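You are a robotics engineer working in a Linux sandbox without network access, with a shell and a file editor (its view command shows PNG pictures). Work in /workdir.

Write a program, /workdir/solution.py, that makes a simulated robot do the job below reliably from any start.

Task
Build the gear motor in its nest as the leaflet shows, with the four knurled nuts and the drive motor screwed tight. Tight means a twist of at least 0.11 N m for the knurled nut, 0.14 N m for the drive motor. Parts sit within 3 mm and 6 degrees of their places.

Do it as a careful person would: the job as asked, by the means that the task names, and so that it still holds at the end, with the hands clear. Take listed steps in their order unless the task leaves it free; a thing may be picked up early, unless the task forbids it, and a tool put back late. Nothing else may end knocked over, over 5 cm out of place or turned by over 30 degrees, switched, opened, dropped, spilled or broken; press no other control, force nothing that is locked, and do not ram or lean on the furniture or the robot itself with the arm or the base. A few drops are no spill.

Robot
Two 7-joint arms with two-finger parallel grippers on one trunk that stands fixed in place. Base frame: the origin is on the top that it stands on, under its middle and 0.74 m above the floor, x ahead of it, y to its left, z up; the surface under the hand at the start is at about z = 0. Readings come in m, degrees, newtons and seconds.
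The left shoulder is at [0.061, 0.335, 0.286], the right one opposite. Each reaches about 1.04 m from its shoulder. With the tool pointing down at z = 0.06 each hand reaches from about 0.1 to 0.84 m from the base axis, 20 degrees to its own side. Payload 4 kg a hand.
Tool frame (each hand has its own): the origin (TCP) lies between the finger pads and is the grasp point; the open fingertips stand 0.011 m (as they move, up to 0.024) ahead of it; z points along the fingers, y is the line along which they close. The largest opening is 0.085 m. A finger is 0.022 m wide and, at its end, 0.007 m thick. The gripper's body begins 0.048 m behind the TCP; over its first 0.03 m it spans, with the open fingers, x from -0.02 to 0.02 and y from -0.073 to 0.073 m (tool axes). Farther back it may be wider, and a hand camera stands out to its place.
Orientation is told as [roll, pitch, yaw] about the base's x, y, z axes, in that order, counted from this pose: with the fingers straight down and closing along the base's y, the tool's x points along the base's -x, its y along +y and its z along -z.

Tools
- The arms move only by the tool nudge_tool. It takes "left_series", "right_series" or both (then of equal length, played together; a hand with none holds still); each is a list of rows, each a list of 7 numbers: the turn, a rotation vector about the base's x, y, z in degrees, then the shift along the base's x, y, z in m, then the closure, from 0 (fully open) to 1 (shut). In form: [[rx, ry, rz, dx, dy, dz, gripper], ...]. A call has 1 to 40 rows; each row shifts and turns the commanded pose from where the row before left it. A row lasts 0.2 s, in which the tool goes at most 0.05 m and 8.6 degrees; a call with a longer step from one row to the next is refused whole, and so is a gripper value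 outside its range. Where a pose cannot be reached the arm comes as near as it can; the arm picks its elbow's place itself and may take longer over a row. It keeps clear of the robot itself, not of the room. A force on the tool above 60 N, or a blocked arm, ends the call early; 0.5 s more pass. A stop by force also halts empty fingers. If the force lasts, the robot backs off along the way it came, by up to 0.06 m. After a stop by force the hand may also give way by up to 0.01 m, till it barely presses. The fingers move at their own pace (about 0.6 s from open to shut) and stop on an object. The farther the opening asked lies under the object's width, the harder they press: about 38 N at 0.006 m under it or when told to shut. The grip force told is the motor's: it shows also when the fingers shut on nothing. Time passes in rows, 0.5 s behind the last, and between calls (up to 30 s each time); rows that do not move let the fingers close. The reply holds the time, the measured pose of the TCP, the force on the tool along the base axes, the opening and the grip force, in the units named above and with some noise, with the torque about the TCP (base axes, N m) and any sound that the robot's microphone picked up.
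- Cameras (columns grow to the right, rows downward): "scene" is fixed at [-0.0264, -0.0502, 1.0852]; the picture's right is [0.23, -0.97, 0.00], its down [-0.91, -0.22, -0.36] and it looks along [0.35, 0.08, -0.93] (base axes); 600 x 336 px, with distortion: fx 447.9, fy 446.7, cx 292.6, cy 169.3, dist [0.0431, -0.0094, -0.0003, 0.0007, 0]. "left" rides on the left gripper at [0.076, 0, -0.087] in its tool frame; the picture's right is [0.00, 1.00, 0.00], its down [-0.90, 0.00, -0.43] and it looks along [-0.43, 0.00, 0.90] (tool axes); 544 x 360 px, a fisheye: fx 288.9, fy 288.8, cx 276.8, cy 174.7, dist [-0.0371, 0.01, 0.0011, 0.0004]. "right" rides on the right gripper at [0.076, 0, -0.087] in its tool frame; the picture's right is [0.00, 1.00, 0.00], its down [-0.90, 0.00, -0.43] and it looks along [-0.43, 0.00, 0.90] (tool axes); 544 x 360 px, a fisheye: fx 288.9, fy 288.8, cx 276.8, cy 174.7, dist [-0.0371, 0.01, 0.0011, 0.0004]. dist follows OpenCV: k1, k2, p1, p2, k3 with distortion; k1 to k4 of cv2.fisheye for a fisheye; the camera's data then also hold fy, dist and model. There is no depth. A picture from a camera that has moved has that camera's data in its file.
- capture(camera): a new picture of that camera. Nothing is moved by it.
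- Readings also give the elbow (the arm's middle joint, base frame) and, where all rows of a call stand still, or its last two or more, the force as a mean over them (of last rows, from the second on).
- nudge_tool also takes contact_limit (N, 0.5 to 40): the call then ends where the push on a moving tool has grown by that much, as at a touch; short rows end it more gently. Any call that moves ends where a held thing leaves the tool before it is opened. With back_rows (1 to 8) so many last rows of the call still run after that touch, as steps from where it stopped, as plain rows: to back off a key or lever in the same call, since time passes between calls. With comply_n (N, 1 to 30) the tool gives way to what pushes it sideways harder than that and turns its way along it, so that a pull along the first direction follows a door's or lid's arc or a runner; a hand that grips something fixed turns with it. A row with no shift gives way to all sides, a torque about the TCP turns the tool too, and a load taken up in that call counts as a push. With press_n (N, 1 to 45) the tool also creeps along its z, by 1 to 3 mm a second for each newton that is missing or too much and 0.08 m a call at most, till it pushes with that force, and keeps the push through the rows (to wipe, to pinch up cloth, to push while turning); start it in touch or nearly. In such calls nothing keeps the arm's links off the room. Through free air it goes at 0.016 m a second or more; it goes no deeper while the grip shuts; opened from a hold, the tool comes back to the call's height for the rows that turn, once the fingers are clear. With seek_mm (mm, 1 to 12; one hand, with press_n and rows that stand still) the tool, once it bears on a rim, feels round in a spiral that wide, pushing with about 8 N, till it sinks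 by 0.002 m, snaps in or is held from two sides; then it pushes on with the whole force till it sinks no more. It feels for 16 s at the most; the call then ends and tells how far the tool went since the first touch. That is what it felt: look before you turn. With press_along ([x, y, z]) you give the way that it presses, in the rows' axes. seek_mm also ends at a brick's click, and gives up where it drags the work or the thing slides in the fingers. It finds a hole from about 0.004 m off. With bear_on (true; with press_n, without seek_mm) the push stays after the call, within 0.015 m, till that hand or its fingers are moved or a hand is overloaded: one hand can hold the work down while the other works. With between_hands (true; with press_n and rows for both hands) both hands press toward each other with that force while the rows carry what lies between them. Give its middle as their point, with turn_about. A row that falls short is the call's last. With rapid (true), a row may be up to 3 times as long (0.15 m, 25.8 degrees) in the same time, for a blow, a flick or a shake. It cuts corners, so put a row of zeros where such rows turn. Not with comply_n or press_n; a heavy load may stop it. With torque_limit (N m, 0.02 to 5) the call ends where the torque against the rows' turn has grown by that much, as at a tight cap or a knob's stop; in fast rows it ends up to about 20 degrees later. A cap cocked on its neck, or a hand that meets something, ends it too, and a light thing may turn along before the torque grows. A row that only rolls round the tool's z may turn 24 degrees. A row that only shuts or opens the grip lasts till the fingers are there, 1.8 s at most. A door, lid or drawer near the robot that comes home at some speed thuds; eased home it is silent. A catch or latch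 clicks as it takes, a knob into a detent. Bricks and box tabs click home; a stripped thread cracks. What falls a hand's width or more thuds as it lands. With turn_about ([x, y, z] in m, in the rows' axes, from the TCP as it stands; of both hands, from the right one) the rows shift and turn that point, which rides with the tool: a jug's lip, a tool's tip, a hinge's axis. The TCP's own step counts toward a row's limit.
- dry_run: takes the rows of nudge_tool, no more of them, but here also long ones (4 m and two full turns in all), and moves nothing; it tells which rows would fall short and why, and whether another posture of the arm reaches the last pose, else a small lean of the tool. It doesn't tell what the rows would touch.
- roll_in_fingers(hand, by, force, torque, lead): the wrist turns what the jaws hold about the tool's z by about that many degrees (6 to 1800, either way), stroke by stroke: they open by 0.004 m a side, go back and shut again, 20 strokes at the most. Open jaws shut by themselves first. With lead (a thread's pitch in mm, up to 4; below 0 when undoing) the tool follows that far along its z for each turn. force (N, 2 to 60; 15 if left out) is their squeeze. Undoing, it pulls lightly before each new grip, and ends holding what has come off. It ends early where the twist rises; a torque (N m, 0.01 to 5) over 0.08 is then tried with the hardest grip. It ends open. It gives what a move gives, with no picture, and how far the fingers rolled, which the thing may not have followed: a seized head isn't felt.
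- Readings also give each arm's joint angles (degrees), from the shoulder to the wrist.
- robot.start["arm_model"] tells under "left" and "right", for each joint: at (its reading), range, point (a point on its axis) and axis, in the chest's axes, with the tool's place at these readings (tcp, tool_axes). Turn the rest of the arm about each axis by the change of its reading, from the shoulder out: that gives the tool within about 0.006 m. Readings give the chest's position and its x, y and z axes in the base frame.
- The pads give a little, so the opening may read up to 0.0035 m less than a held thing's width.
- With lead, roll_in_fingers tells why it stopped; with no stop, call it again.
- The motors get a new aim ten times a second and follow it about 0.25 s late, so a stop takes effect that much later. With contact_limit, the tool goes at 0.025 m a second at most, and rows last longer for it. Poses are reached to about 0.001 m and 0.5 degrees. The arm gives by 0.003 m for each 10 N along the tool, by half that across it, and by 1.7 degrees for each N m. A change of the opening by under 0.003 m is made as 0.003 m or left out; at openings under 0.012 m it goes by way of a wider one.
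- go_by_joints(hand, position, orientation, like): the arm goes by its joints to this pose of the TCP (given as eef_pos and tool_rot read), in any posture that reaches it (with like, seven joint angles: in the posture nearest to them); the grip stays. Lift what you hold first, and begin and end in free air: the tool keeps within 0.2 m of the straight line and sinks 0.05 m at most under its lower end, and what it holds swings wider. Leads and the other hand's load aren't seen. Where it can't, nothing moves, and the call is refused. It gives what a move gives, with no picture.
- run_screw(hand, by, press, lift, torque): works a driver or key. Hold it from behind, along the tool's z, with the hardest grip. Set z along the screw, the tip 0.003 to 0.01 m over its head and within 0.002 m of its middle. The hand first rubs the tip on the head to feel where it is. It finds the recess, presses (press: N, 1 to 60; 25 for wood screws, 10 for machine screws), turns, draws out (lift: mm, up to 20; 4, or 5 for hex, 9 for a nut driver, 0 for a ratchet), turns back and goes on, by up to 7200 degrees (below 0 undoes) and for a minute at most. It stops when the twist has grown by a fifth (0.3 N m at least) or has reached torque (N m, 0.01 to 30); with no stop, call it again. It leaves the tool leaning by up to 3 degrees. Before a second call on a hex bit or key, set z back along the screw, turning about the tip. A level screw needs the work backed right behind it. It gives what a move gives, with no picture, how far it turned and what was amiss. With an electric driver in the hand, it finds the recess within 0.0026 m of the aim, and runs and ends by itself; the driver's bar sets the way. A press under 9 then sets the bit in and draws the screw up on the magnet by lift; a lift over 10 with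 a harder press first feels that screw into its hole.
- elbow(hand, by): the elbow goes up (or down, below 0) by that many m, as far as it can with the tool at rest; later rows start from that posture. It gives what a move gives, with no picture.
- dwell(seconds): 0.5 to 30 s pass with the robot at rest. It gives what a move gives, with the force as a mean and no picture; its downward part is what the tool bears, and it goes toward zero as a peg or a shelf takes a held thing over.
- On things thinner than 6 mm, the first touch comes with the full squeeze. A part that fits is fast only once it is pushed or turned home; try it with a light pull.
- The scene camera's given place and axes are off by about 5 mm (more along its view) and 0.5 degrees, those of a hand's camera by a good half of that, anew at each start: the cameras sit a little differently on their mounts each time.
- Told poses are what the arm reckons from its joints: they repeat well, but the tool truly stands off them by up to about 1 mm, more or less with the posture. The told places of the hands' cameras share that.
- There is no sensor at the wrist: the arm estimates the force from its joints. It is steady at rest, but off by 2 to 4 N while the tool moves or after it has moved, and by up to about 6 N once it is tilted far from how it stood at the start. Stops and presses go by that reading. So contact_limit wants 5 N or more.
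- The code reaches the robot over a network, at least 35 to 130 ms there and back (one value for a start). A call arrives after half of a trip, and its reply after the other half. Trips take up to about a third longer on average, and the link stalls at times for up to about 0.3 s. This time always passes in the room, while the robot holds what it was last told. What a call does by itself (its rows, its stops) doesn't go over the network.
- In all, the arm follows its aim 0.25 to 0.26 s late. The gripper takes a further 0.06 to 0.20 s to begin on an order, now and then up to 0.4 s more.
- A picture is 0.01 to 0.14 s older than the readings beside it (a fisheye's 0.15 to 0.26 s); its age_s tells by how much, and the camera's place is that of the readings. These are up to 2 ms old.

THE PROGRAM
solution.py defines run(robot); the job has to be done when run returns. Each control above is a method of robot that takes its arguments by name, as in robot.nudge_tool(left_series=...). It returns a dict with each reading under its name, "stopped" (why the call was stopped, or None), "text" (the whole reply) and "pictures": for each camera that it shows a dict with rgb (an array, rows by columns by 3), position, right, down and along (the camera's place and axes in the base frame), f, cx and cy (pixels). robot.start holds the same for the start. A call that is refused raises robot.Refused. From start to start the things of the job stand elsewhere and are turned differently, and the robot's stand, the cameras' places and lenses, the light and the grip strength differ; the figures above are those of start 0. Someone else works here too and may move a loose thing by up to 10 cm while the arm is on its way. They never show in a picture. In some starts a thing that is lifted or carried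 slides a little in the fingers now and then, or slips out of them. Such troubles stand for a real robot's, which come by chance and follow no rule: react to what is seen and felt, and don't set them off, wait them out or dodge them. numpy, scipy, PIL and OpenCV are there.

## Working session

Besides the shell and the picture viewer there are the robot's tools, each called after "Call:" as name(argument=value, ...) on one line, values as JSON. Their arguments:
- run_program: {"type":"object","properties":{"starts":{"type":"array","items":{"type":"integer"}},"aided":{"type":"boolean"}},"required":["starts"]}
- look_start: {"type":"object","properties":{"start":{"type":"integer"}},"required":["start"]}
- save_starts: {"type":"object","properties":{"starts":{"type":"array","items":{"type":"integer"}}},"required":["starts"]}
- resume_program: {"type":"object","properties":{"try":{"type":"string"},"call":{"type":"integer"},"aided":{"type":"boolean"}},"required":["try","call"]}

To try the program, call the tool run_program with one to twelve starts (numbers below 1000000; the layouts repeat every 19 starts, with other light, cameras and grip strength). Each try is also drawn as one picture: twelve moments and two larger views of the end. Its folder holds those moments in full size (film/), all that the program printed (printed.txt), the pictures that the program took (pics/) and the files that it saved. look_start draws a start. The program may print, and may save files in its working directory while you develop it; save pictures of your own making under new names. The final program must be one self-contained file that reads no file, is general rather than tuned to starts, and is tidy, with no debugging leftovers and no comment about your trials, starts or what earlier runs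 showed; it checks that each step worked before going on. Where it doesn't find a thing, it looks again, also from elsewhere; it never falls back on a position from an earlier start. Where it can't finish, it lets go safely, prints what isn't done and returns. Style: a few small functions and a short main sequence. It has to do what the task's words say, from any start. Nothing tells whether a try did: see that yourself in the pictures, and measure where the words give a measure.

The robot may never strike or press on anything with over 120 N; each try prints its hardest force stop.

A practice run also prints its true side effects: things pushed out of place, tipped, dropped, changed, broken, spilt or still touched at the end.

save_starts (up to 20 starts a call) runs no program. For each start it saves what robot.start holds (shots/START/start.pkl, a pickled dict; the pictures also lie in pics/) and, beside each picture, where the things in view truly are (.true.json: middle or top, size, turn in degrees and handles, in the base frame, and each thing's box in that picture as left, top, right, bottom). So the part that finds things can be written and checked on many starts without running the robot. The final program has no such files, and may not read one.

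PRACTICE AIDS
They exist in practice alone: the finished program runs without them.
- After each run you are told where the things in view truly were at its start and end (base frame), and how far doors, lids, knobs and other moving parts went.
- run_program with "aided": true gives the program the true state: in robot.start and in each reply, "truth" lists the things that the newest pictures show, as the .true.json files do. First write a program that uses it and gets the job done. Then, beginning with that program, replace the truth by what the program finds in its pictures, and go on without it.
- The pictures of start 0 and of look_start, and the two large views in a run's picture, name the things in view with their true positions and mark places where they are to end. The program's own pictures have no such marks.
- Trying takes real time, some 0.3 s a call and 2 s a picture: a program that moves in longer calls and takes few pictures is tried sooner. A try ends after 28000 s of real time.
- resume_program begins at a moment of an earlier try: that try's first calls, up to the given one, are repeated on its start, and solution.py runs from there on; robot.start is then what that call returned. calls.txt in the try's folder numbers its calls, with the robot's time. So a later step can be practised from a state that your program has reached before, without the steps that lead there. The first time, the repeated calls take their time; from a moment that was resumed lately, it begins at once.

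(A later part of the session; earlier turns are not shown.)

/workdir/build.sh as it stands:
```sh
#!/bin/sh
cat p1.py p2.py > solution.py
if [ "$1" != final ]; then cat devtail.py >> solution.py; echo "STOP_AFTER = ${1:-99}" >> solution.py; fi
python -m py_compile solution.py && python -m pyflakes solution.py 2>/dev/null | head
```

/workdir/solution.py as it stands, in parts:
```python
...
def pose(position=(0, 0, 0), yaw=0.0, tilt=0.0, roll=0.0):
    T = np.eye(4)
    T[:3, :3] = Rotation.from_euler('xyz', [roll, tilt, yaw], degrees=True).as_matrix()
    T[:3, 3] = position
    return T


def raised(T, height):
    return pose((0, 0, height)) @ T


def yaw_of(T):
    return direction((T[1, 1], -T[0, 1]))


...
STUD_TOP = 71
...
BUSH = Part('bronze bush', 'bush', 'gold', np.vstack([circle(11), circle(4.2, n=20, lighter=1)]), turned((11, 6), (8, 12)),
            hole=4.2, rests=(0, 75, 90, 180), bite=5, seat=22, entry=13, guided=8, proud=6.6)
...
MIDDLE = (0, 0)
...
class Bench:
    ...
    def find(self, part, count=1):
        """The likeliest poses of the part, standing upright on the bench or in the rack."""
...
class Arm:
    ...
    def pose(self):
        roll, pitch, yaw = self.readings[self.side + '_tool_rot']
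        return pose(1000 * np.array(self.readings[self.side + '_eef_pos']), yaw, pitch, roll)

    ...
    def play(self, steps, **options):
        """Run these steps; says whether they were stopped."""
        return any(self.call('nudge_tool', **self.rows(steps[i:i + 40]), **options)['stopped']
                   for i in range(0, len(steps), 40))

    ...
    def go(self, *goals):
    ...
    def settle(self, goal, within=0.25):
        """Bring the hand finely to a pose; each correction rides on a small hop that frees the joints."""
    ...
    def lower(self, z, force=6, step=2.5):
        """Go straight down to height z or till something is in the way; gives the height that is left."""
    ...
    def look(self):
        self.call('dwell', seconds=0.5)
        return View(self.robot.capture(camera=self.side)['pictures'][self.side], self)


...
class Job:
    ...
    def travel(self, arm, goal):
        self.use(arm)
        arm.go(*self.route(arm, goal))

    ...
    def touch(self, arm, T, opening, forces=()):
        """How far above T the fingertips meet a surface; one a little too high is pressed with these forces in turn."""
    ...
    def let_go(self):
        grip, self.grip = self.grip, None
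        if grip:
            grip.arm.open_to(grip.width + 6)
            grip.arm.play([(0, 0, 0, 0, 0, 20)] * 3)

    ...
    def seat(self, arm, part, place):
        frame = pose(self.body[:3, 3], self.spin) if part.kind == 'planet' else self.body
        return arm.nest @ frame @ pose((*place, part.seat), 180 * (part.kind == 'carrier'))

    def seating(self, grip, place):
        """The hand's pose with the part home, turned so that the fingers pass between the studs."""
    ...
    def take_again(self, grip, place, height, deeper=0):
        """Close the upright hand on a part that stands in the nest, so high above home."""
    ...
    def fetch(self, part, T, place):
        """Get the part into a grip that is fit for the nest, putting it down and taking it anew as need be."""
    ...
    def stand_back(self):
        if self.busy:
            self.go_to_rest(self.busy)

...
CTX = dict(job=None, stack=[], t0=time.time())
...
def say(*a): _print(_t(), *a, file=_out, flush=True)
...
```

```bash
cd /workdir && cat > bushtail.py <<'E'


# ======== bush experiment
RNG = np.random.default_rng()
def variant(job, kind, place):
    arm, part = job.grip[:2]
    hand = job.seating(job.grip, place)
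    over = STUD_TOP + 12 + part.length - part.seat
    job.travel(arm, raised(hand, over)); arm.settle(raised(hand, over), 0.6)
    arm.lower(hand[2, 3] + 15, 8, 5); arm.settle(raised(hand, 15))
    z0 = hand[2, 3]; h = lambda: arm.pose[2, 3] - z0
    if kind == 'A':
        arm.lower(z0 + 5.6, 7)
        if h() > 8: arm.play([np.zeros(6)] * 3, press_n=14, seek_mm=1.5)
    if kind == 'B':
        if arm.play([(0, 0, 0, 0, 0, -1)] * 9, contact_limit=5): arm.play([np.zeros(6)] * 3, press_n=12, seek_mm=1.5)
    if kind == 'C':
        arm.play([np.zeros(6)] * 3, press_n=12, seek_mm=1.5)
    return h()
def experiment(job):
    part, place = BUSH, MIDDLE
    k0 = RNG.integers(3); T = job.bench.find(part)[0]
    for k in range(6):
        kind = 'ABC'[(k + k0) % 3]
        try:
            job.fetch(part, T, place); T = None
            grip = job.grip; arm = grip.arm
            e = RNG.normal(0, 0.35, 2)
            job.grip = job.grip._replace(held=pose((*e, 0)) @ job.grip.held)
            h = variant(job, kind, place)
            job.let_go()
            top = job.seat(arm, part, place)
            height = job.touch(arm, pose(top[:3, 3], yaw_of(arm.nest @ job.body)), 0)
            say('TRIAL', kind, 'e', e, 'hand %.1f first %.1f' % (h, height))
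            if height < 3: return
            job.take_again(grip, place, height, np.clip(height, 0, 10)); arm.go(*[raised(arm.pose, z) for z in range(5, 75, 5)])
            arm.look()
            for t in arm.readings['truth']:
                if t['name'] in ('output flange', 'bronze bush'): say('   OUT', t['name'], t['foot_top_z'], t['tilt'])
                if t['name'] == 'output flange' and t['foot_top_z'][0] > 0.034: say('FLANGE LIFTED'); arm.lower(0); job.let_go(); return
        except Trouble as e:
            job.stand_back(); T = None
_finish = Job.finish
def finish(job):
    CTX['stack'] += ['x', 'experiment']; CTX['step'] = 'bronze bush'
    try: experiment(job)
    except (Trouble, Failure) as e: say('EXPERIMENT ENDED', e)
    _finish(job)
Job.finish = finish
E
./build.sh 1 && cat bushtail.py >> solution.py && python -m py_compile solution.py; sed -i 's/ && python -m pyflakes.*//' build.sh
```

```text
(no output)
```

Call:
run_program(starts=[0,4,5,7,8,10,11,12,13,14,16,1], aided=true)

```text
start 0: the program ran to its end; ended at 402 s after 233 calls; force stops 0; side effects: none; picture: runs/027_start0/film.png
truly, at the start (base frame, m): output flange middle [0.24, 0.224, 0.036], turned -173.0 degrees; bronze bush middle [0.384, 0.192, 0.009], turned 31.0 degrees; output carrier middle [0.249, 0.065, 0.027], turned -43.0 degrees; black carrier middle [0.4, -0.215, 0.049], turned -92.0 degrees; brass planet gear middle [0.378, 0.245, 0.005], turned 144.0 degrees; brass planet gear middle [0.32, -0.141, 0.005], turned 169.0 degrees; brass planet gear middle [0.25, 0.136, 0.005], turned -12.0 degrees; white planet gear middle [0.38, 0.078, 0.005], turned -46.0 degrees; white planet gear middle [0.353, -0.272, 0.005], turned 84.0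 degrees; white planet gear middle [0.188, -0.28, 0.005], turned -100.0 degrees; grey ring gear middle [0.305, 0.426, 0.012], turned -25.0 degrees; black ring gear middle [0.247, -0.348, 0.008], turned -36.0 degrees; motor plate middle [0.505, -0.27, 0.006], turned -43.0 degrees; knurled nut middle [0.36, -0.456, 0.007], turned -91.0 degrees; knurled nut middle [0.415, -0.09, 0.007], turned -4.0 degrees; knurled nut middle [0.182, -0.158, 0.007], turned -150.0 degrees
truly, at the end (base frame, m): output flange middle [0.34, 0.002, 0.07], turned -90.0 degrees; bronze bush middle [0.34, 0.0, 0.053], turned 1.0 degrees; output carrier middle [0.249, 0.065, 0.027], turned -43.0 degrees; black carrier middle [0.4, -0.215, 0.049], turned -92.0 degrees; brass planet gear middle [0.378, 0.245, 0.005], turned 144.0 degrees; brass planet gear middle [0.32, -0.141, 0.005], turned 169.0 degrees; brass planet gear middle [0.25, 0.136, 0.005], turned -12.0 degrees; white planet gear middle [0.38, 0.078, 0.005], turned -46.0 degrees; white planet gear middle [0.353, -0.272, 0.005], turned 84.0 degrees; white planet gear middle [0.188, -0.28, 0.005], turned -100.0 degrees; grey ring gear middle [0.305, 0.426, 0.012], turned -25.0 degrees; black ring gear middle [0.247, -0.348, 0.008], turned -36.0 degrees; motor plate middle [0.505, -0.27, 0.006], turned -43.0 degrees; knurled nut middle [0.36, -0.456, 0.007], turned -91.0 degrees; knurled nut middle [0.415, -0.09, 0.007], turned -4.0 degrees; knurled nut middle [0.182, -0.158, 0.007], turned -150.0 degrees
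Stopped: DEV END. Not done: bronze bush, output carrier, brass planet gear, brass planet gear, brass planet gear, grey

start 4: the program ran to its end; ended at 414 s after 243 calls; force stops 0; side effects: none; picture: runs/027_start4/film.png
truly, at the start (base frame, m): output flange middle [0.359, 0.307, 0.036], turned -69.0 degrees; bronze bush middle [0.209, 0.176, 0.009], turned -21.0 degrees; output carrier middle [0.243, -0.257, 0.027], turned 23.0 degrees; black carrier middle [0.4, -0.215, 0.049], turned -92.0 degrees; brass planet gear middle [0.256, 0.018, 0.005], turned -43.0 degrees; brass planet gear middle [0.068, 0.25, 0.005], turned -158.0 degrees; brass planet gear middle [0.215, 0.405, 0.005], turned 118.0 degrees; white planet gear middle [0.228, -0.32, 0.005], turned 137.0 degrees; white planet gear middle [0.447, -0.262, 0.005], turned 66.0 degrees; white planet gear middle [0.352, -0.149, 0.005], turned -154.0 degrees; grey ring gear middle [0.357, 0.156, 0.012], turned -15.0 degrees; black ring gear middle [0.285, -0.102, 0.008], turned -79.0 degrees; motor plate middle [0.435, 0.002, 0.006], turned -107.0 degrees; knurled nut middle [0.131, -0.286, 0.007], turned -66.0 degrees; knurled nut middle [0.308, -0.289, 0.007], turned 72.0 degrees; knurled nut middle [0.54, -0.171, 0.007], turned 22.0 degrees
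truly, at the end (base frame, m): output flange middle [0.34, 0.0, 0.07], turned 180.0 degrees; bronze bush middle [0.338, 0.001, 0.054], turned -19.0 degrees; output carrier middle [0.243, -0.257, 0.027], turned 23.0 degrees; black carrier middle [0.4, -0.215, 0.049], turned -92.0 degrees; brass planet gear middle [0.256, 0.018, 0.005], turned -43.0 degrees; brass planet gear middle [0.068, 0.25, 0.005], turned -158.0 degrees; brass planet gear middle [0.215, 0.405, 0.005], turned 118.0 degrees; white planet gear middle [0.228, -0.32, 0.005], turned 137.0 degrees; white planet gear middle [0.447, -0.262, 0.005], turned 66.0 degrees; white planet gear middle [0.352, -0.149, 0.005], turned -154.0 degrees; grey ring gear middle [0.357, 0.156, 0.012], turned -15.0 degrees; black ring gear middle [0.285, -0.102, 0.008], turned -79.0 degrees; motor plate middle [0.435, 0.002, 0.006], turned -107.0 degrees; knurled nut middle [0.131, -0.286, 0.007], turned -66.0 degrees; knurled nut middle [0.308, -0.289, 0.007], turned 72.0 degrees; knurled nut middle [0.54, -0.171, 0.007], turned 22.0 degrees
Stopped: DEV END. Not done: bronze bush, output carrier, brass planet gear, brass planet gear, brass planet gear, grey

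start 5: the program ran to its end; ended at 516 s after 296 calls; force stops 0; side effects: none; picture: runs/027_start5/film.png
truly, at the start (base frame, m): output flange middle [0.314, 0.298, 0.036], turned 86.0 degrees; bronze bush middle [0.326, 0.113, 0.009], turned 101.0 degrees; output carrier middle [0.209, -0.005, 0.027], turned 30.0 degrees; black carrier middle [0.4, -0.215, 0.049], turned -92.0 degrees; brass planet gear middle [0.433, 0.135, 0.005], turned 36.0 degrees; brass planet gear middle [0.345, 0.073, 0.005], turned 144.0 degrees; brass planet gear middle [0.193, 0.377, 0.005], turned -79.0 degrees; white planet gear middle [0.373, -0.071, 0.005], turned -3.0 degrees; white planet gear middle [0.213, -0.175, 0.005], turned 69.0 degrees; white planet gear middle [0.258, -0.079, 0.005], turned -136.0 degrees; grey ring gear middle [0.087, 0.154, 0.012], turned 134.0 degrees; black ring gear middle [0.206, -0.265, 0.008], turned -35.0 degrees; motor plate middle [0.125, -0.012, 0.006], turned -173.0 degrees; knurled nut middle [0.454, -0.335, 0.007], turned 90.0 degrees; knurled nut middle [0.362, -0.311, 0.007], turned 106.0 degrees; knurled nut middle [0.326, -0.186, 0.007], turned -140.0 degrees
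truly, at the end (base frame, m): output flange middle [0.34, 0.001, 0.068], turned 90.0 degrees; bronze bush middle [0.34, -0.001, 0.053], turned 52.0 degrees; output carrier middle [0.209, -0.005, 0.027], turned 30.0 degrees; black carrier middle [0.4, -0.215, 0.049], turned -92.0 degrees; brass planet gear middle [0.433, 0.135, 0.005], turned 36.0 degrees; brass planet gear middle [0.345, 0.073, 0.005], turned 144.0 degrees; brass planet gear middle [0.193, 0.377, 0.005], turned -79.0 degrees; white planet gear middle [0.373, -0.071, 0.005], turned -3.0 degrees; white planet gear middle [0.213, -0.175, 0.005], turned 69.0 degrees; white planet gear middle [0.258, -0.079, 0.005], turned -136.0 degrees; grey ring gear middle [0.087, 0.154, 0.012], turned 134.0 degrees; black ring gear middle [0.206, -0.265, 0.008], turned -35.0 degrees; motor plate middle [0.125, -0.012, 0.006], turned -173.0 degrees; knurled nut middle [0.454, -0.335, 0.007], turned 90.0 degrees; knurled nut middle [0.362, -0.311, 0.007], turned 106.0 degrees; knurled nut middle [0.326, -0.186, 0.007], turned -140.0 degrees
Stopped: DEV END. Not done: bronze bush, output carrier, brass planet gear, brass planet gear, brass planet gear, grey

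start 7: the program ran to its end; ended at 540 s after 309 calls; force stops 0; side effects: none; picture: runs/027_start7/film.png
truly, at the start (base frame, m): output flange middle [0.301, 0.429, 0.036], turned -61.0 degrees; bronze bush middle [0.254, 0.241, 0.009], turned -171.0 degrees; output carrier middle [0.23, 0.078, 0.027], turned -12.0 degrees; black carrier middle [0.4, -0.115, 0.049], turned -92.0 degrees; brass planet gear middle [0.31, 0.173, 0.005], turned 73.0 degrees; brass planet gear middle [0.203, 0.232, 0.005], turned -81.0 degrees; brass planet gear middle [0.398, 0.193, 0.005], turned 47.0 degrees; white planet gear middle [0.056, -0.224, 0.005], turned -78.0 degrees; white planet gear middle [0.245, -0.426, 0.005], turned -102.0 degrees; white planet gear middle [0.47, -0.047, 0.005], turned -160.0 degrees; grey ring gear middle [0.25, 0.303, 0.012], turned -78.0 degrees; black ring gear middle [0.303, -0.061, 0.008], turned -28.0 degrees; motor plate middle [0.147, 0.066, 0.006], turned -83.0 degrees; knurled nut middle [0.49, -0.279, 0.007], turned -43.0 degrees; knurled nut middle [0.271, -0.196, 0.007], turned -159.0 degrees; knurled nut middle [0.258, -0.249, 0.007], turned -37.0 degrees
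truly, at the end (base frame, m): output flange middle [0.339, 0.1, 0.07], turned 1.0 degrees; bronze bush middle [0.34, 0.099, 0.055], turned 105.0 degrees; output carrier middle [0.23, 0.078, 0.027], turned -12.0 degrees; black carrier middle [0.4, -0.115, 0.049], turned -92.0 degrees; brass planet gear middle [0.31, 0.173, 0.005], turned 73.0 degrees; brass planet gear middle [0.203, 0.232, 0.005], turned -81.0 degrees; brass planet gear middle [0.398, 0.193, 0.005], turned 47.0 degrees; white planet gear middle [0.056, -0.224, 0.005], turned -78.0 degrees; white planet gear middle [0.245, -0.426, 0.005], turned -102.0 degrees; white planet gear middle [0.47, -0.047, 0.005], turned -160.0 degrees; grey ring gear middle [0.25, 0.303, 0.012], turned -78.0 degrees; black ring gear middle [0.303, -0.061, 0.008], turned -28.0 degrees; motor plate middle [0.147, 0.066, 0.006], turned -83.0 degrees; knurled nut middle [0.49, -0.279, 0.007], turned -43.0 degrees; knurled nut middle [0.271, -0.196, 0.007], turned -159.0 degrees; knurled nut middle [0.258, -0.249, 0.007], turned -37.0 degrees
Stopped: DEV END. Not done: bronze bush, output carrier, brass planet gear, brass planet gear, brass planet gear, grey

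start 8: the program ran to its end; ended at 404 s after 247 calls; force stops 0; side effects: none; picture: runs/027_start8/film.png
truly, at the start (base frame, m): output flange middle [0.183, -0.248, 0.036], turned 105.0 degrees; bronze bush middle [0.409, -0.252, 0.009], turned 178.0 degrees; output carrier middle [0.768, -0.018, 0.027], turned -175.0 degrees; black carrier middle [0.665, 0.05, 0.049], turned -2.0 degrees; brass planet gear middle [0.356, -0.014, 0.005], turned 47.0 degrees; brass planet gear middle [0.299, 0.008, 0.005], turned -112.0 degrees; brass planet gear middle [0.345, -0.08, 0.005], turned 24.0 degrees; white planet gear middle [0.751, -0.082, 0.005], turned -106.0 degrees; white planet gear middle [0.546, 0.104, 0.005], turned -70.0 degrees; white planet gear middle [0.885, -0.124, 0.005], turned 146.0 degrees; grey ring gear middle [0.393, -0.137, 0.012], turned 9.0 degrees; black ring gear middle [0.509, -0.096, 0.008], turned 177.0 degrees; motor plate middle [0.671, -0.097, 0.006], turned -8.0 degrees; knurled nut middle [0.867, -0.217, 0.007], turned 39.0 degrees; knurled nut middle [0.651, 0.11, 0.007], turned -49.0 degrees; knurled nut middle [0.652, -0.199, 0.007], turned 83.0 degrees
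truly, at the end (base frame, m): output flange middle [0.45, -0.009, 0.068], turned 0.0 degrees; bronze bush middle [0.451, -0.01, 0.053], turned 87.0 degrees; output carrier middle [0.768, -0.018, 0.027], turned -175.0 degrees; black carrier middle [0.665, 0.05, 0.049], turned -2.0 degrees; brass planet gear middle [0.356, -0.014, 0.005], turned 47.0 degrees; brass planet gear middle [0.299, 0.008, 0.005], turned -112.0 degrees; brass planet gear middle [0.345, -0.08, 0.005], turned 24.0 degrees; white planet gear middle [0.751, -0.082, 0.005], turned -106.0 degrees; white planet gear middle [0.546, 0.104, 0.005], turned -70.0 degrees; white planet gear middle [0.885, -0.124, 0.005], turned 146.0 degrees; grey ring gear middle [0.393, -0.137, 0.012], turned 9.0 degrees; black ring gear middle [0.509, -0.096, 0.008], turned 177.0 degrees; motor plate middle [0.671, -0.097, 0.006], turned -8.0 degrees; knurled nut middle [0.867, -0.217, 0.007], turned 39.0 degrees; knurled nut middle [0.651, 0.11, 0.007], turned -49.0 degrees; knurled nut middle [0.652, -0.199, 0.007], turned 83.0 degrees
Stopped: DEV END. Not done: bronze bush, output carrier, brass planet gear, brass planet gear, brass planet gear, grey

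start 10: the program ran to its end; ended at 400 s after 226 calls; force stops 0; side effects: none; picture: runs/027_start10/film.png
truly, at the start (base frame, m): output flange middle [0.351, 0.262, 0.036], turned 103.0 degrees; bronze bush middle [0.16, 0.074, 0.009], turned 158.0 degrees; output carrier middle [0.38, -0.045, 0.035], turned -79.0 degrees; black carrier middle [0.4, -0.215, 0.049], turned -92.0 degrees; brass planet gear middle [0.084, 0.213, 0.005], turned 80.0 degrees; brass planet gear middle [0.567, 0.232, 0.005], turned -106.0 degrees; brass planet gear middle [0.233, 0.307, 0.005], turned -118.0 degrees; white planet gear middle [0.267, -0.202, 0.005], turned -10.0 degrees; white planet gear middle [0.368, -0.465, 0.005], turned -22.0 degrees; white planet gear middle [0.301, -0.151, 0.005], turned -37.0 degrees; grey ring gear middle [0.343, 0.169, 0.012], turned 9.0 degrees; black ring gear middle [0.268, -0.405, 0.008], turned -98.0 degrees; motor plate middle [0.215, -0.126, 0.006], turned -143.0 degrees; knurled nut middle [0.356, -0.251, 0.007], turned 119.0 degrees; knurled nut middle [0.251, -0.241, 0.007], turned 151.0 degrees; knurled nut middle [0.196, -0.34, 0.007], turned 45.0 degrees
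truly, at the end (base frame, m): output flange middle [0.34, 0.0, 0.068], turned 0.0 degrees; bronze bush middle [0.34, 0.0, 0.048], turned 162.0 degrees; output carrier middle [0.38, -0.045, 0.035], turned -79.0 degrees; black carrier middle [0.4, -0.215, 0.049], turned -92.0 degrees; brass planet gear middle [0.084, 0.213, 0.005], turned 80.0 degrees; brass planet gear middle [0.567, 0.232, 0.005], turned -106.0 degrees; brass planet gear middle [0.233, 0.307, 0.005], turned -118.0 degrees; white planet gear middle [0.267, -0.202, 0.005], turned -10.0 degrees; white planet gear middle [0.368, -0.465, 0.005], turned -22.0 degrees; white planet gear middle [0.301, -0.151, 0.005], turned -37.0 degrees; grey ring gear middle [0.343, 0.169, 0.012], turned 9.0 degrees; black ring gear middle [0.268, -0.405, 0.008], turned -98.0 degrees; motor plate middle [0.215, -0.126, 0.006], turned -143.0 degrees; knurled nut middle [0.356, -0.251, 0.007], turned 119.0 degrees; knurled nut middle [0.251, -0.241, 0.007], turned 151.0 degrees; knurled nut middle [0.196, -0.34, 0.007], turned 45.0 degrees
Stopped: DEV END. Not done: bronze bush, output carrier, brass planet gear, brass planet gear, brass planet gear, grey

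start 11: the program did not end by itself; ended at 204 s after 124 calls; force stops 0; side effects: none; picture: runs/027_start11/film.png
truly, at the start (base frame, m): output flange middle [0.136, -0.077, 0.036], turned -131.0 degrees; bronze bush middle [0.35, 0.203, 0.009], turned -95.0 degrees; output carrier middle [0.284, -0.327, 0.027], turned -25.0 degrees; black carrier middle [0.4, -0.165, 0.049], turned -92.0 degrees; brass planet gear middle [0.278, 0.278, 0.005], turned 14.0 degrees; brass planet gear middle [0.363, 0.38, 0.005], turned -135.0 degrees; brass planet gear middle [0.459, 0.3, 0.005], turned -37.0 degrees; white planet gear middle [0.19, 0.076, 0.005], turned 79.0 degrees; white planet gear middle [0.527, -0.151, 0.005], turned -16.0 degrees; white planet gear middle [0.201, -0.246, 0.005], turned 16.0 degrees; grey ring gear middle [0.156, 0.209, 0.012], turned -72.0 degrees; black ring gear middle [0.465, -0.041, 0.008], turned 101.0 degrees; motor plate middle [0.491, -0.318, 0.006], turned 167.0 degrees; knurled nut middle [0.331, -0.047, 0.007], turned 163.0 degrees; knurled nut middle [0.339, -0.242, 0.007], turned 111.0 degrees; knurled nut middle [0.103, -0.207, 0.007], turned -60.0 degrees
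truly, at the end (base frame, m): output flange middle [0.136, -0.077, 0.036], turned -131.0 degrees; bronze bush middle [0.35, 0.203, 0.009], turned -95.0 degrees; output carrier middle [0.284, -0.327, 0.027], turned -25.0 degrees; black carrier middle [0.4, -0.165, 0.049], turned -92.0 degrees; brass planet gear middle [0.278, 0.278, 0.005], turned 14.0 degrees; brass planet gear middle [0.363, 0.38, 0.005], turned -135.0 degrees; brass planet gear middle [0.459, 0.3, 0.005], turned -37.0 degrees; white planet gear middle [0.19, 0.076, 0.005], turned 79.0 degrees; white planet gear middle [0.527, -0.151, 0.005], turned -16.0 degrees; white planet gear middle [0.201, -0.246, 0.005], turned 16.0 degrees; grey ring gear middle [0.156, 0.209, 0.012], turned -72.0 degrees; black ring gear middle [0.465, -0.041, 0.008], turned 101.0 degrees; motor plate middle [0.491, -0.318, 0.006], turned 167.0 degrees; knurled nut middle [0.331, -0.047, 0.007], turned 163.0 degrees; knurled nut middle [0.339, -0.242, 0.007], turned 111.0 degrees; knurled nut middle [0.336, -0.202, 0.007], turned 76.0 degrees

start 12: the program ran to its end; ended at 422 s after 244 calls; force stops 0; side effects: none; picture: runs/027_start12/film.png
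truly, at the start (base frame, m): output flange middle [0.177, 0.317, 0.036], turned -101.0 degrees; bronze bush middle [0.416, 0.165, 0.009], turned 144.0 degrees; output carrier middle [0.264, 0.018, 0.027], turned -16.0 degrees; black carrier middle [0.35, -0.065, 0.049], turned -92.0 degrees; brass planet gear middle [0.299, 0.253, 0.005], turned -68.0 degrees; brass planet gear middle [0.254, 0.319, 0.005], turned -138.0 degrees; brass planet gear middle [0.169, 0.207, 0.005], turned 131.0 degrees; white planet gear middle [0.468, -0.071, 0.005], turned -77.0 degrees; white planet gear middle [0.167, -0.091, 0.005], turned 80.0 degrees; white planet gear middle [0.369, 0.117, 0.005], turned -57.0 degrees; grey ring gear middle [0.425, 0.411, 0.012], turned 16.0 degrees; black ring gear middle [0.084, 0.118, 0.008], turned -7.0 degrees; motor plate middle [0.551, -0.151, 0.006], turned -158.0 degrees; knurled nut middle [0.125, 0.043, 0.007], turned 21.0 degrees; knurled nut middle [0.231, 0.09, 0.007], turned -63.0 degrees; knurled nut middle [0.295, -0.209, 0.007], turned -165.0 degrees
truly, at the end (base frame, m): output flange middle [0.289, 0.15, 0.07], turned 91.0 degrees; bronze bush middle [0.292, 0.15, 0.052], turned -126.0 degrees; output carrier middle [0.264, 0.018, 0.027], turned -16.0 degrees; black carrier middle [0.35, -0.065, 0.049], turned -92.0 degrees; brass planet gear middle [0.299, 0.253, 0.005], turned -68.0 degrees; brass planet gear middle [0.254, 0.319, 0.005], turned -138.0 degrees; brass planet gear middle [0.169, 0.207, 0.005], turned 131.0 degrees; white planet gear middle [0.468, -0.071, 0.005], turned -77.0 degrees; white planet gear middle [0.167, -0.091, 0.005], turned 80.0 degrees; white planet gear middle [0.369, 0.117, 0.005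], turned -57.0 degrees; grey ring gear middle [0.425, 0.411, 0.012], turned 16.0 degrees; black ring gear middle [0.084, 0.118, 0.008], turned -7.0 degrees; motor plate middle [0.551, -0.151, 0.006], turned -158.0 degrees; knurled nut middle [0.125, 0.043, 0.007], turned 21.0 degrees; knurled nut middle [0.231, 0.09, 0.007], turned -63.0 degrees; knurled nut middle [0.295, -0.209, 0.007], turned -165.0 degrees
Stopped: DEV END. Not done: bronze bush, output carrier, brass planet gear, brass planet gear, brass planet gear, grey

start 13: the program ran to its end; ended at 439 s after 257 calls; force stops 0; side effects: none; picture: runs/027_start13/film.png
truly, at the start (base frame, m): output flange middle [0.111, 0.194, 0.036], turned 65.0 degrees; bronze bush middle [0.472, 0.157, 0.009], turned 97.0 degrees; output carrier middle [0.489, -0.173, 0.026], turned 65.0 degrees; black carrier middle [0.4, -0.215, 0.049], turned -92.0 degrees; brass planet gear middle [0.272, 0.429, 0.005], turned 53.0 degrees; brass planet gear middle [0.175, 0.109, 0.005], turned -15.0 degrees; brass planet gear middle [0.405, -0.038, 0.005], turned -86.0 degrees; white planet gear middle [0.329, -0.099, 0.005], turned 136.0 degrees; white planet gear middle [0.275, 0.043, 0.005], turned 60.0 degrees; white planet gear middle [0.186, -0.214, 0.005], turned 51.0 degrees; grey ring gear middle [0.295, 0.283, 0.012], turned 134.0 degrees; black ring gear middle [0.472, -0.082, 0.008], turned -63.0 degrees; motor plate middle [0.476, -0.242, 0.006], turned 166.0 degrees; knurled nut middle [0.37, -0.469, 0.007], turned 114.0 degrees; knurled nut middle [0.163, -0.382, 0.007], turned 77.0 degrees; knurled nut middle [0.308, -0.159, 0.007], turned -158.0 degrees
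truly, at the end (base frame, m): output flange middle [0.339, 0.0, 0.07], turned 89.0 degrees; bronze bush middle [0.341, 0.0, 0.053], turned 140.0 degrees; output carrier middle [0.489, -0.173, 0.026], turned 65.0 degrees; black carrier middle [0.4, -0.215, 0.049], turned -92.0 degrees; brass planet gear middle [0.272, 0.429, 0.005], turned 53.0 degrees; brass planet gear middle [0.175, 0.109, 0.005], turned -15.0 degrees; brass planet gear middle [0.405, -0.038, 0.005], turned -86.0 degrees; white planet gear middle [0.329, -0.099, 0.005], turned 136.0 degrees; white planet gear middle [0.275, 0.043, 0.005], turned 60.0 degrees; white planet gear middle [0.186, -0.214, 0.005], turned 51.0 degrees; grey ring gear middle [0.295, 0.283, 0.012], turned 134.0 degrees; black ring gear middle [0.472, -0.082, 0.008], turned -63.0 degrees; motor plate middle [0.476, -0.242, 0.006], turned 166.0 degrees; knurled nut middle [0.37, -0.469, 0.007], turned 114.0 degrees; knurled nut middle [0.163, -0.382, 0.007], turned 77.0 degrees; knurled nut middle [0.308, -0.159, 0.007], turned -158.0 degrees
Stopped: DEV END. Not done: bronze bush, output carrier, brass planet gear, brass planet gear, brass planet gear, grey

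start 14: the program ran to its end; ended at 477 s after 268 calls; force stops 0; side effects: none; picture: runs/027_start14/film.png
truly, at the start (base frame, m): output flange middle [0.404, 0.23, 0.036], turned -129.0 degrees; bronze bush middle [0.298, 0.012, 0.009], turned 73.0 degrees; output carrier middle [0.192, 0.004, 0.027], turned 142.0 degrees; black carrier middle [0.4, -0.115, 0.049], turned -92.0 degrees; brass planet gear middle [0.208, 0.423, 0.005], turned -146.0 degrees; brass planet gear middle [0.216, 0.162, 0.005], turned 8.0 degrees; brass planet gear middle [0.386, 0.433, 0.005], turned 31.0 degrees; white planet gear middle [0.261, 0.14, 0.005], turned 101.0 degrees; white planet gear middle [0.35, -0.185, 0.005], turned -158.0 degrees; white planet gear middle [0.309, -0.078, 0.005], turned 51.0 degrees; grey ring gear middle [0.492, 0.131, 0.012], turned -21.0 degrees; black ring gear middle [0.497, -0.307, 0.008], turned -67.0 degrees; motor plate middle [0.205, -0.21, 0.006], turned -170.0 degrees; knurled nut middle [0.418, -0.369, 0.007], turned 57.0 degrees; knurled nut middle [0.249, -0.086, 0.007], turned 96.0 degrees; knurled nut middle [0.477, -0.224, 0.007], turned 83.0 degrees
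truly, at the end (base frame, m): output flange middle [0.339, 0.101, 0.068], turned -90.0 degrees; bronze bush middle [0.339, 0.101, 0.051], turned 145.0 degrees; output carrier middle [0.192, 0.004, 0.027], turned 142.0 degrees; black carrier middle [0.4, -0.115, 0.049], turned -92.0 degrees; brass planet gear middle [0.208, 0.423, 0.005], turned -146.0 degrees; brass planet gear middle [0.216, 0.162, 0.005], turned 8.0 degrees; brass planet gear middle [0.386, 0.433, 0.005], turned 31.0 degrees; white planet gear middle [0.261, 0.14, 0.005], turned 101.0 degrees; white planet gear middle [0.35, -0.185, 0.005], turned -158.0 degrees; white planet gear middle [0.309, -0.078, 0.005], turned 51.0 degrees; grey ring gear middle [0.492, 0.131, 0.012], turned -21.0 degrees; black ring gear middle [0.497, -0.307, 0.008], turned -67.0 degrees; motor plate middle [0.205, -0.21, 0.006], turned -170.0 degrees; knurled nut middle [0.418, -0.369, 0.007], turned 57.0 degrees; knurled nut middle [0.249, -0.086, 0.007], turned 96.0 degrees; knurled nut middle [0.477, -0.224, 0.007], turned 83.0 degrees
Stopped: DEV END. Not done: bronze bush, output carrier, brass planet gear, brass planet gear, brass planet gear, grey

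start 16: the program ran to its end; ended at 365 s after 205 calls; force stops 0; side effects: none; picture: runs/027_start16/film.png
truly, at the start (base frame, m): output flange middle [0.35, 0.113, 0.036], turned -152.0 degrees; bronze bush middle [0.307, 0.509, 0.009], turned -109.0 degrees; output carrier middle [0.115, 0.122, 0.027], turned -97.0 degrees; black carrier middle [0.3, -0.065, 0.049], turned -92.0 degrees; brass planet gear middle [0.381, 0.304, 0.005], turned 6.0 degrees; brass planet gear middle [0.374, 0.179, 0.005], turned 12.0 degrees; brass planet gear middle [0.131, 0.355, 0.005], turned -165.0 degrees; white planet gear middle [0.291, 0.324, 0.005], turned -109.0 degrees; white planet gear middle [0.226, -0.274, 0.005], turned 79.0 degrees; white planet gear middle [0.1, -0.055, 0.005], turned -138.0 degrees; grey ring gear middle [0.404, 0.446, 0.012], turned 27.0 degrees; black ring gear middle [0.18, 0.054, 0.008], turned -6.0 degrees; motor plate middle [0.346, -0.263, 0.006], turned 179.0 degrees; knurled nut middle [0.351, -0.144, 0.007], turned 76.0 degrees; knurled nut middle [0.352, 0.018, 0.007], turned -105.0 degrees; knurled nut middle [0.215, -0.221, 0.007], turned -158.0 degrees
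truly, at the end (base frame, m): output flange middle [0.239, 0.15, 0.07], turned -90.0 degrees; bronze bush middle [0.241, 0.15, 0.05], turned -108.0 degrees; output carrier middle [0.115, 0.122, 0.027], turned -97.0 degrees; black carrier middle [0.3, -0.065, 0.049], turned -92.0 degrees; brass planet gear middle [0.381, 0.304, 0.005], turned 6.0 degrees; brass planet gear middle [0.374, 0.179, 0.005], turned 12.0 degrees; brass planet gear middle [0.131, 0.355, 0.005], turned -165.0 degrees; white planet gear middle [0.291, 0.324, 0.005], turned -109.0 degrees; white planet gear middle [0.226, -0.274, 0.005], turned 79.0 degrees; white planet gear middle [0.1, -0.055, 0.005], turned -138.0 degrees; grey ring gear middle [0.404, 0.446, 0.012], turned 27.0 degrees; black ring gear middle [0.18, 0.054, 0.008], turned -6.0 degrees; motor plate middle [0.346, -0.263, 0.006], turned 179.0 degrees; knurled nut middle [0.351, -0.144, 0.007], turned 76.0 degrees; knurled nut middle [0.352, 0.018, 0.007], turned -105.0 degrees; knurled nut middle [0.215, -0.221, 0.007], turned -158.0 degrees
Stopped: DEV END. Not done: bronze bush, output carrier, brass planet gear, brass planet gear, brass planet gear, grey

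start 1: the program ran to its end; ended at 450 s after 270 calls; force stops 0; side effects: none; picture: runs/027_start1/film.png
truly, at the start (base frame, m): output flange middle [0.127, 0.228, 0.036], turned 48.0 degrees; bronze bush middle [0.436, 0.238, 0.009], turned 100.0 degrees; output carrier middle [0.268, -0.117, 0.027], turned -65.0 degrees; black carrier middle [0.4, -0.015, 0.049], turned -92.0 degrees; brass planet gear middle [0.176, 0.297, 0.005], turned -60.0 degrees; brass planet gear middle [0.106, 0.428, 0.005], turned -172.0 degrees; brass planet gear middle [0.219, 0.152, 0.005], turned 30.0 degrees; white planet gear middle [0.274, 0.15, 0.005], turned 45.0 degrees; white planet gear middle [0.4, -0.156, 0.005], turned 89.0 degrees; white planet gear middle [0.313, 0.004, 0.005], turned -141.0 degrees; grey ring gear middle [0.396, 0.316, 0.012], turned 25.0 degrees; black ring gear middle [0.51, -0.055, 0.008], turned -123.0 degrees; motor plate middle [0.028, -0.15, 0.006], turned 8.0 degrees; knurled nut middle [0.255, 0.227, 0.007], turned 68.0 degrees; knurled nut middle [0.451, 0.168, 0.007], turned -119.0 degrees; knurled nut middle [0.331, -0.074, 0.007], turned -63.0 degrees
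truly, at the end (base frame, m): output flange middle [0.34, 0.199, 0.068], turned 90.0 degrees; bronze bush middle [0.34, 0.199, 0.051], turned 109.0 degrees; output carrier middle [0.268, -0.117, 0.027], turned -65.0 degrees; black carrier middle [0.4, -0.015, 0.049], turned -92.0 degrees; brass planet gear middle [0.176, 0.297, 0.005], turned -60.0 degrees; brass planet gear middle [0.106, 0.428, 0.005], turned -172.0 degrees; brass planet gear middle [0.219, 0.152, 0.005], turned 30.0 degrees; white planet gear middle [0.274, 0.15, 0.005], turned 45.0 degrees; white planet gear middle [0.4, -0.156, 0.005], turned 89.0 degrees; white planet gear middle [0.313, 0.004, 0.005], turned -141.0 degrees; grey ring gear middle [0.396, 0.316, 0.012], turned 25.0 degrees; black ring gear middle [0.51, -0.055, 0.008], turned -123.0 degrees; motor plate middle [0.028, -0.15, 0.006], turned 8.0 degrees; knurled nut middle [0.255, 0.227, 0.007], turned 68.0 degrees; knurled nut middle [0.451, 0.168, 0.007], turned -119.0 degrees; knurled nut middle [0.331, -0.074, 0.007], turned -63.0 degrees
Stopped: DEV END. Not done: bronze bush, output carrier, brass planet gear, brass planet gear, brass planet gear, grey
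```

```bash
cd /workdir && for s in 0 4 5 7 8 10 12 13 14 16 1; do echo "== $s"; grep "TRIAL\|FLANGE\|TROUBLE\|BLOCKED\|OUT\|first touch\|STOP \|end real" runs/027_start$s/log.txt | cut -c1-170; done; echo; tail -4 runs/027_start11/log.txt; tail -3 runs/027_start11/calls.txt; tail -3 runs/027_start11/printed.txt; ls runs/027_start11; ls -la runs/027_start11/log.txt runs/027_start0/log.txt runs/026_start7/log.txt runs/026_start0/log.txt; free -m
```

```text
== 0
  352    STOP ['x', 'experiment', 'call'] stopped in row 3 (right hand): it sank and bears again, or is held from two sides; the commanded pose is now the measured one
  370 TRIAL B e [-0.21  0.25] hand 6.3 first 6.5
  386    OUT output flange [0.102, 0.173] 0
  386 FLANGE LIFTED
  402 end real 635
== 4
  355    STOP ['x', 'experiment', 'call'] stopped in row 3 (right hand): it sank and bears again, or is held from two sides; the commanded pose is now the measured one
  372 TRIAL C e [-0.14  0.14] hand 5.5 first 6.2
  398    OUT output flange [0.103, 0.174] 0
  398 FLANGE LIFTED
  414 end real 630
== 5
  356    press 14 1.5 [ 0.76 -0.09 49.82] y-89.3 [-1.1 -1.2  7.7] ['the right tool went since the first touch: [-0.0002, -0.0007, -0.0012]']
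  377 TRIAL A e [ 0.37 -0.04] hand 9.4 first 11.0
  397    OUT output flange [0.032, 0.103] 0
  397    OUT bronze bush [0.109, 0.136] 21
  458    press 12 1.5 [-0.13 -3.19 44.82] y-90.3 [-0.6 -4.4  7.3] ['the right tool went since the first touch: [-0.0008, -0.0036, -0.0072]']
  475 TRIAL B e [0.02 0.13] hand 3.7 first 10.2
  498    OUT output flange [0.101, 0.172] 0
  498 FLANGE LIFTED
  516 end real 778
== 7
  373    press 14 1.5 [-0.7   2.68 44.76] y-91.4 [ 0.3 -2.2  9. ] ['the right tool went since the first touch: [-0.0001, 0.0013, -0.0051]']
  386 TRIAL A e [ 0.18 -0.07] hand 3.7 first 11.2
  404    OUT output flange [0.032, 0.103] 0
  404    OUT bronze bush [0.109, 0.137] 24
  496    press 12 1.5 [ 0.12 -0.78 43.63] y177.5 [ 0.4 -1.1  5.3] ['the left tool went since the first touch: [0.001, 0.0, -0.0076]']
  509 TRIAL B e [-0.22 -0.31] hand 3.1 first 7.4
  523    OUT output flange [0.102, 0.173] 0
  523 FLANGE LIFTED
  540 end real 795
== 8
  360    STOP ['x', 'experiment', 'call'] stopped in row 3 (right hand): it sank and bears again, or is held from two sides; the commanded pose is now the measured one
  373 TRIAL A e [-0.6   0.52] hand 4.8 first 8.6
  387    OUT output flange [0.102, 0.173] 0
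  387 FLANGE LIFTED
  404 end real 622
== 10
  345    STOP ['x', 'experiment', 'call'] stopped in row 3 (left hand): it sank and bears again, or is held from two sides; the commanded pose is now the measured one
  362 TRIAL C e [0.31 0.12] hand 5.5 first 3.0
  382    OUT output flange [0.101, 0.173] 0
  382 FLANGE LIFTED
  400 end real 643
== 12
  371    press 14 1.5 [ 0.27 -0.31 44.24] y-179.3 [1.4 2.  5.3] ['the left tool went since the first touch: [0.0002, 0.0001, -0.0077]']
  390 TRIAL A e [-0.08 -0.01] hand 3.1 first 4.9
  404    OUT output flange [0.102, 0.173] 0
  404 FLANGE LIFTED
  422 end real 657
== 13
  380    press 14 1.5 [ 0.53 -0.27 47.24] y-91.3 [-1.8 -0.8  7. ] ['the right tool went since the first touch: [-0.0002, -0.0005, -0.0037]']
  400 TRIAL A e [-0.58 -0.48] hand 6.1 first 5.9
  420    OUT output flange [0.103, 0.174] 0
  420 FLANGE LIFTED
  439 end real 693
== 14
  344    press 14 1.5 [-0.46  0.11 48.75] y179.0 t0.6 [ 3.2 -3.6  7.5] ['the left tool went since the first touch: [-0.0004, 0.0002, -0.0025]']
  359 TRIAL A e [-0.17  0.29] hand 8.1 first 10.8
  376    OUT output flange [0.032, 0.103] 0
  376    OUT bronze bush [0.11, 0.137] 20
  425    STOP ['x', 'experiment', 'call'] stopped in row 3 (left hand): it sank and bears again, or is held from two sides; the commanded pose is now the measured one
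  442 TRIAL B e [ 0.25 -0.1 ] hand 6.4 first 5.5
  460    OUT output flange [0.102, 0.173] 0
  460 FLANGE LIFTED
  477 end real 732
== 16
  320    STOP ['x', 'experiment', 'call'] stopped in row 3 (left hand): it sank and bears again, or is held from two sides; the commanded pose is now the measured one
  333 TRIAL C e [ 0.02 -0.25] hand -1.0 first 3.2
  349    OUT output flange [0.102, 0.174] 0
  349 FLANGE LIFTED
  365 end real 612
== 1
  403    press 14 1.5 [ 0.92 -0.95 45.35] y-178.2 [1.2 2.7 6.6] ['the left tool went since the first touch: [0.0004, -0.0003, -0.0048]']
  417 TRIAL A e [ 0.06 -0.46] hand 4.1 first 6.5
  435    OUT output flange [0.101, 0.172] 0
  435 FLANGE LIFTED
  450 end real 712

  204    touch 0.34
  204    solve [ 1.94  0.03 -1.09 -0.05  0.01 -0.25  0.14 -0.19  0.  ] q0.99
  204    solve [ 1.12  0.01 -0.75 -0.   -0.    0.24 -0.01 -0.01 -0.03] q0.88
  204 calib left [340.14  49.81  32.34] y0.0 [ 3.06  0.04 -1.84]
122 201.9 s nudge_tool
123 203.0 s nudge_tool
124 204.3 s nudge_tool
calls.txt
film
film.png
log.txt
pics
printed.txt
solution.py
-rw-r--r-- 1 agent agent 6298 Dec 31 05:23 runs/026_start0/log.txt
-rw-r--r-- 1 agent agent  997 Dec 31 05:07 runs/026_start7/log.txt
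-rw-r--r-- 1 agent agent 2107 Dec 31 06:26 runs/027_start0/log.txt
-rw-r--r-- 1 agent agent  497 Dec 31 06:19 runs/027_start11/log.txt
               total        used        free      shared  buff/cache   available
Mem:            3984         292        3773          13          85        3691
Swap:              0           0           0
```

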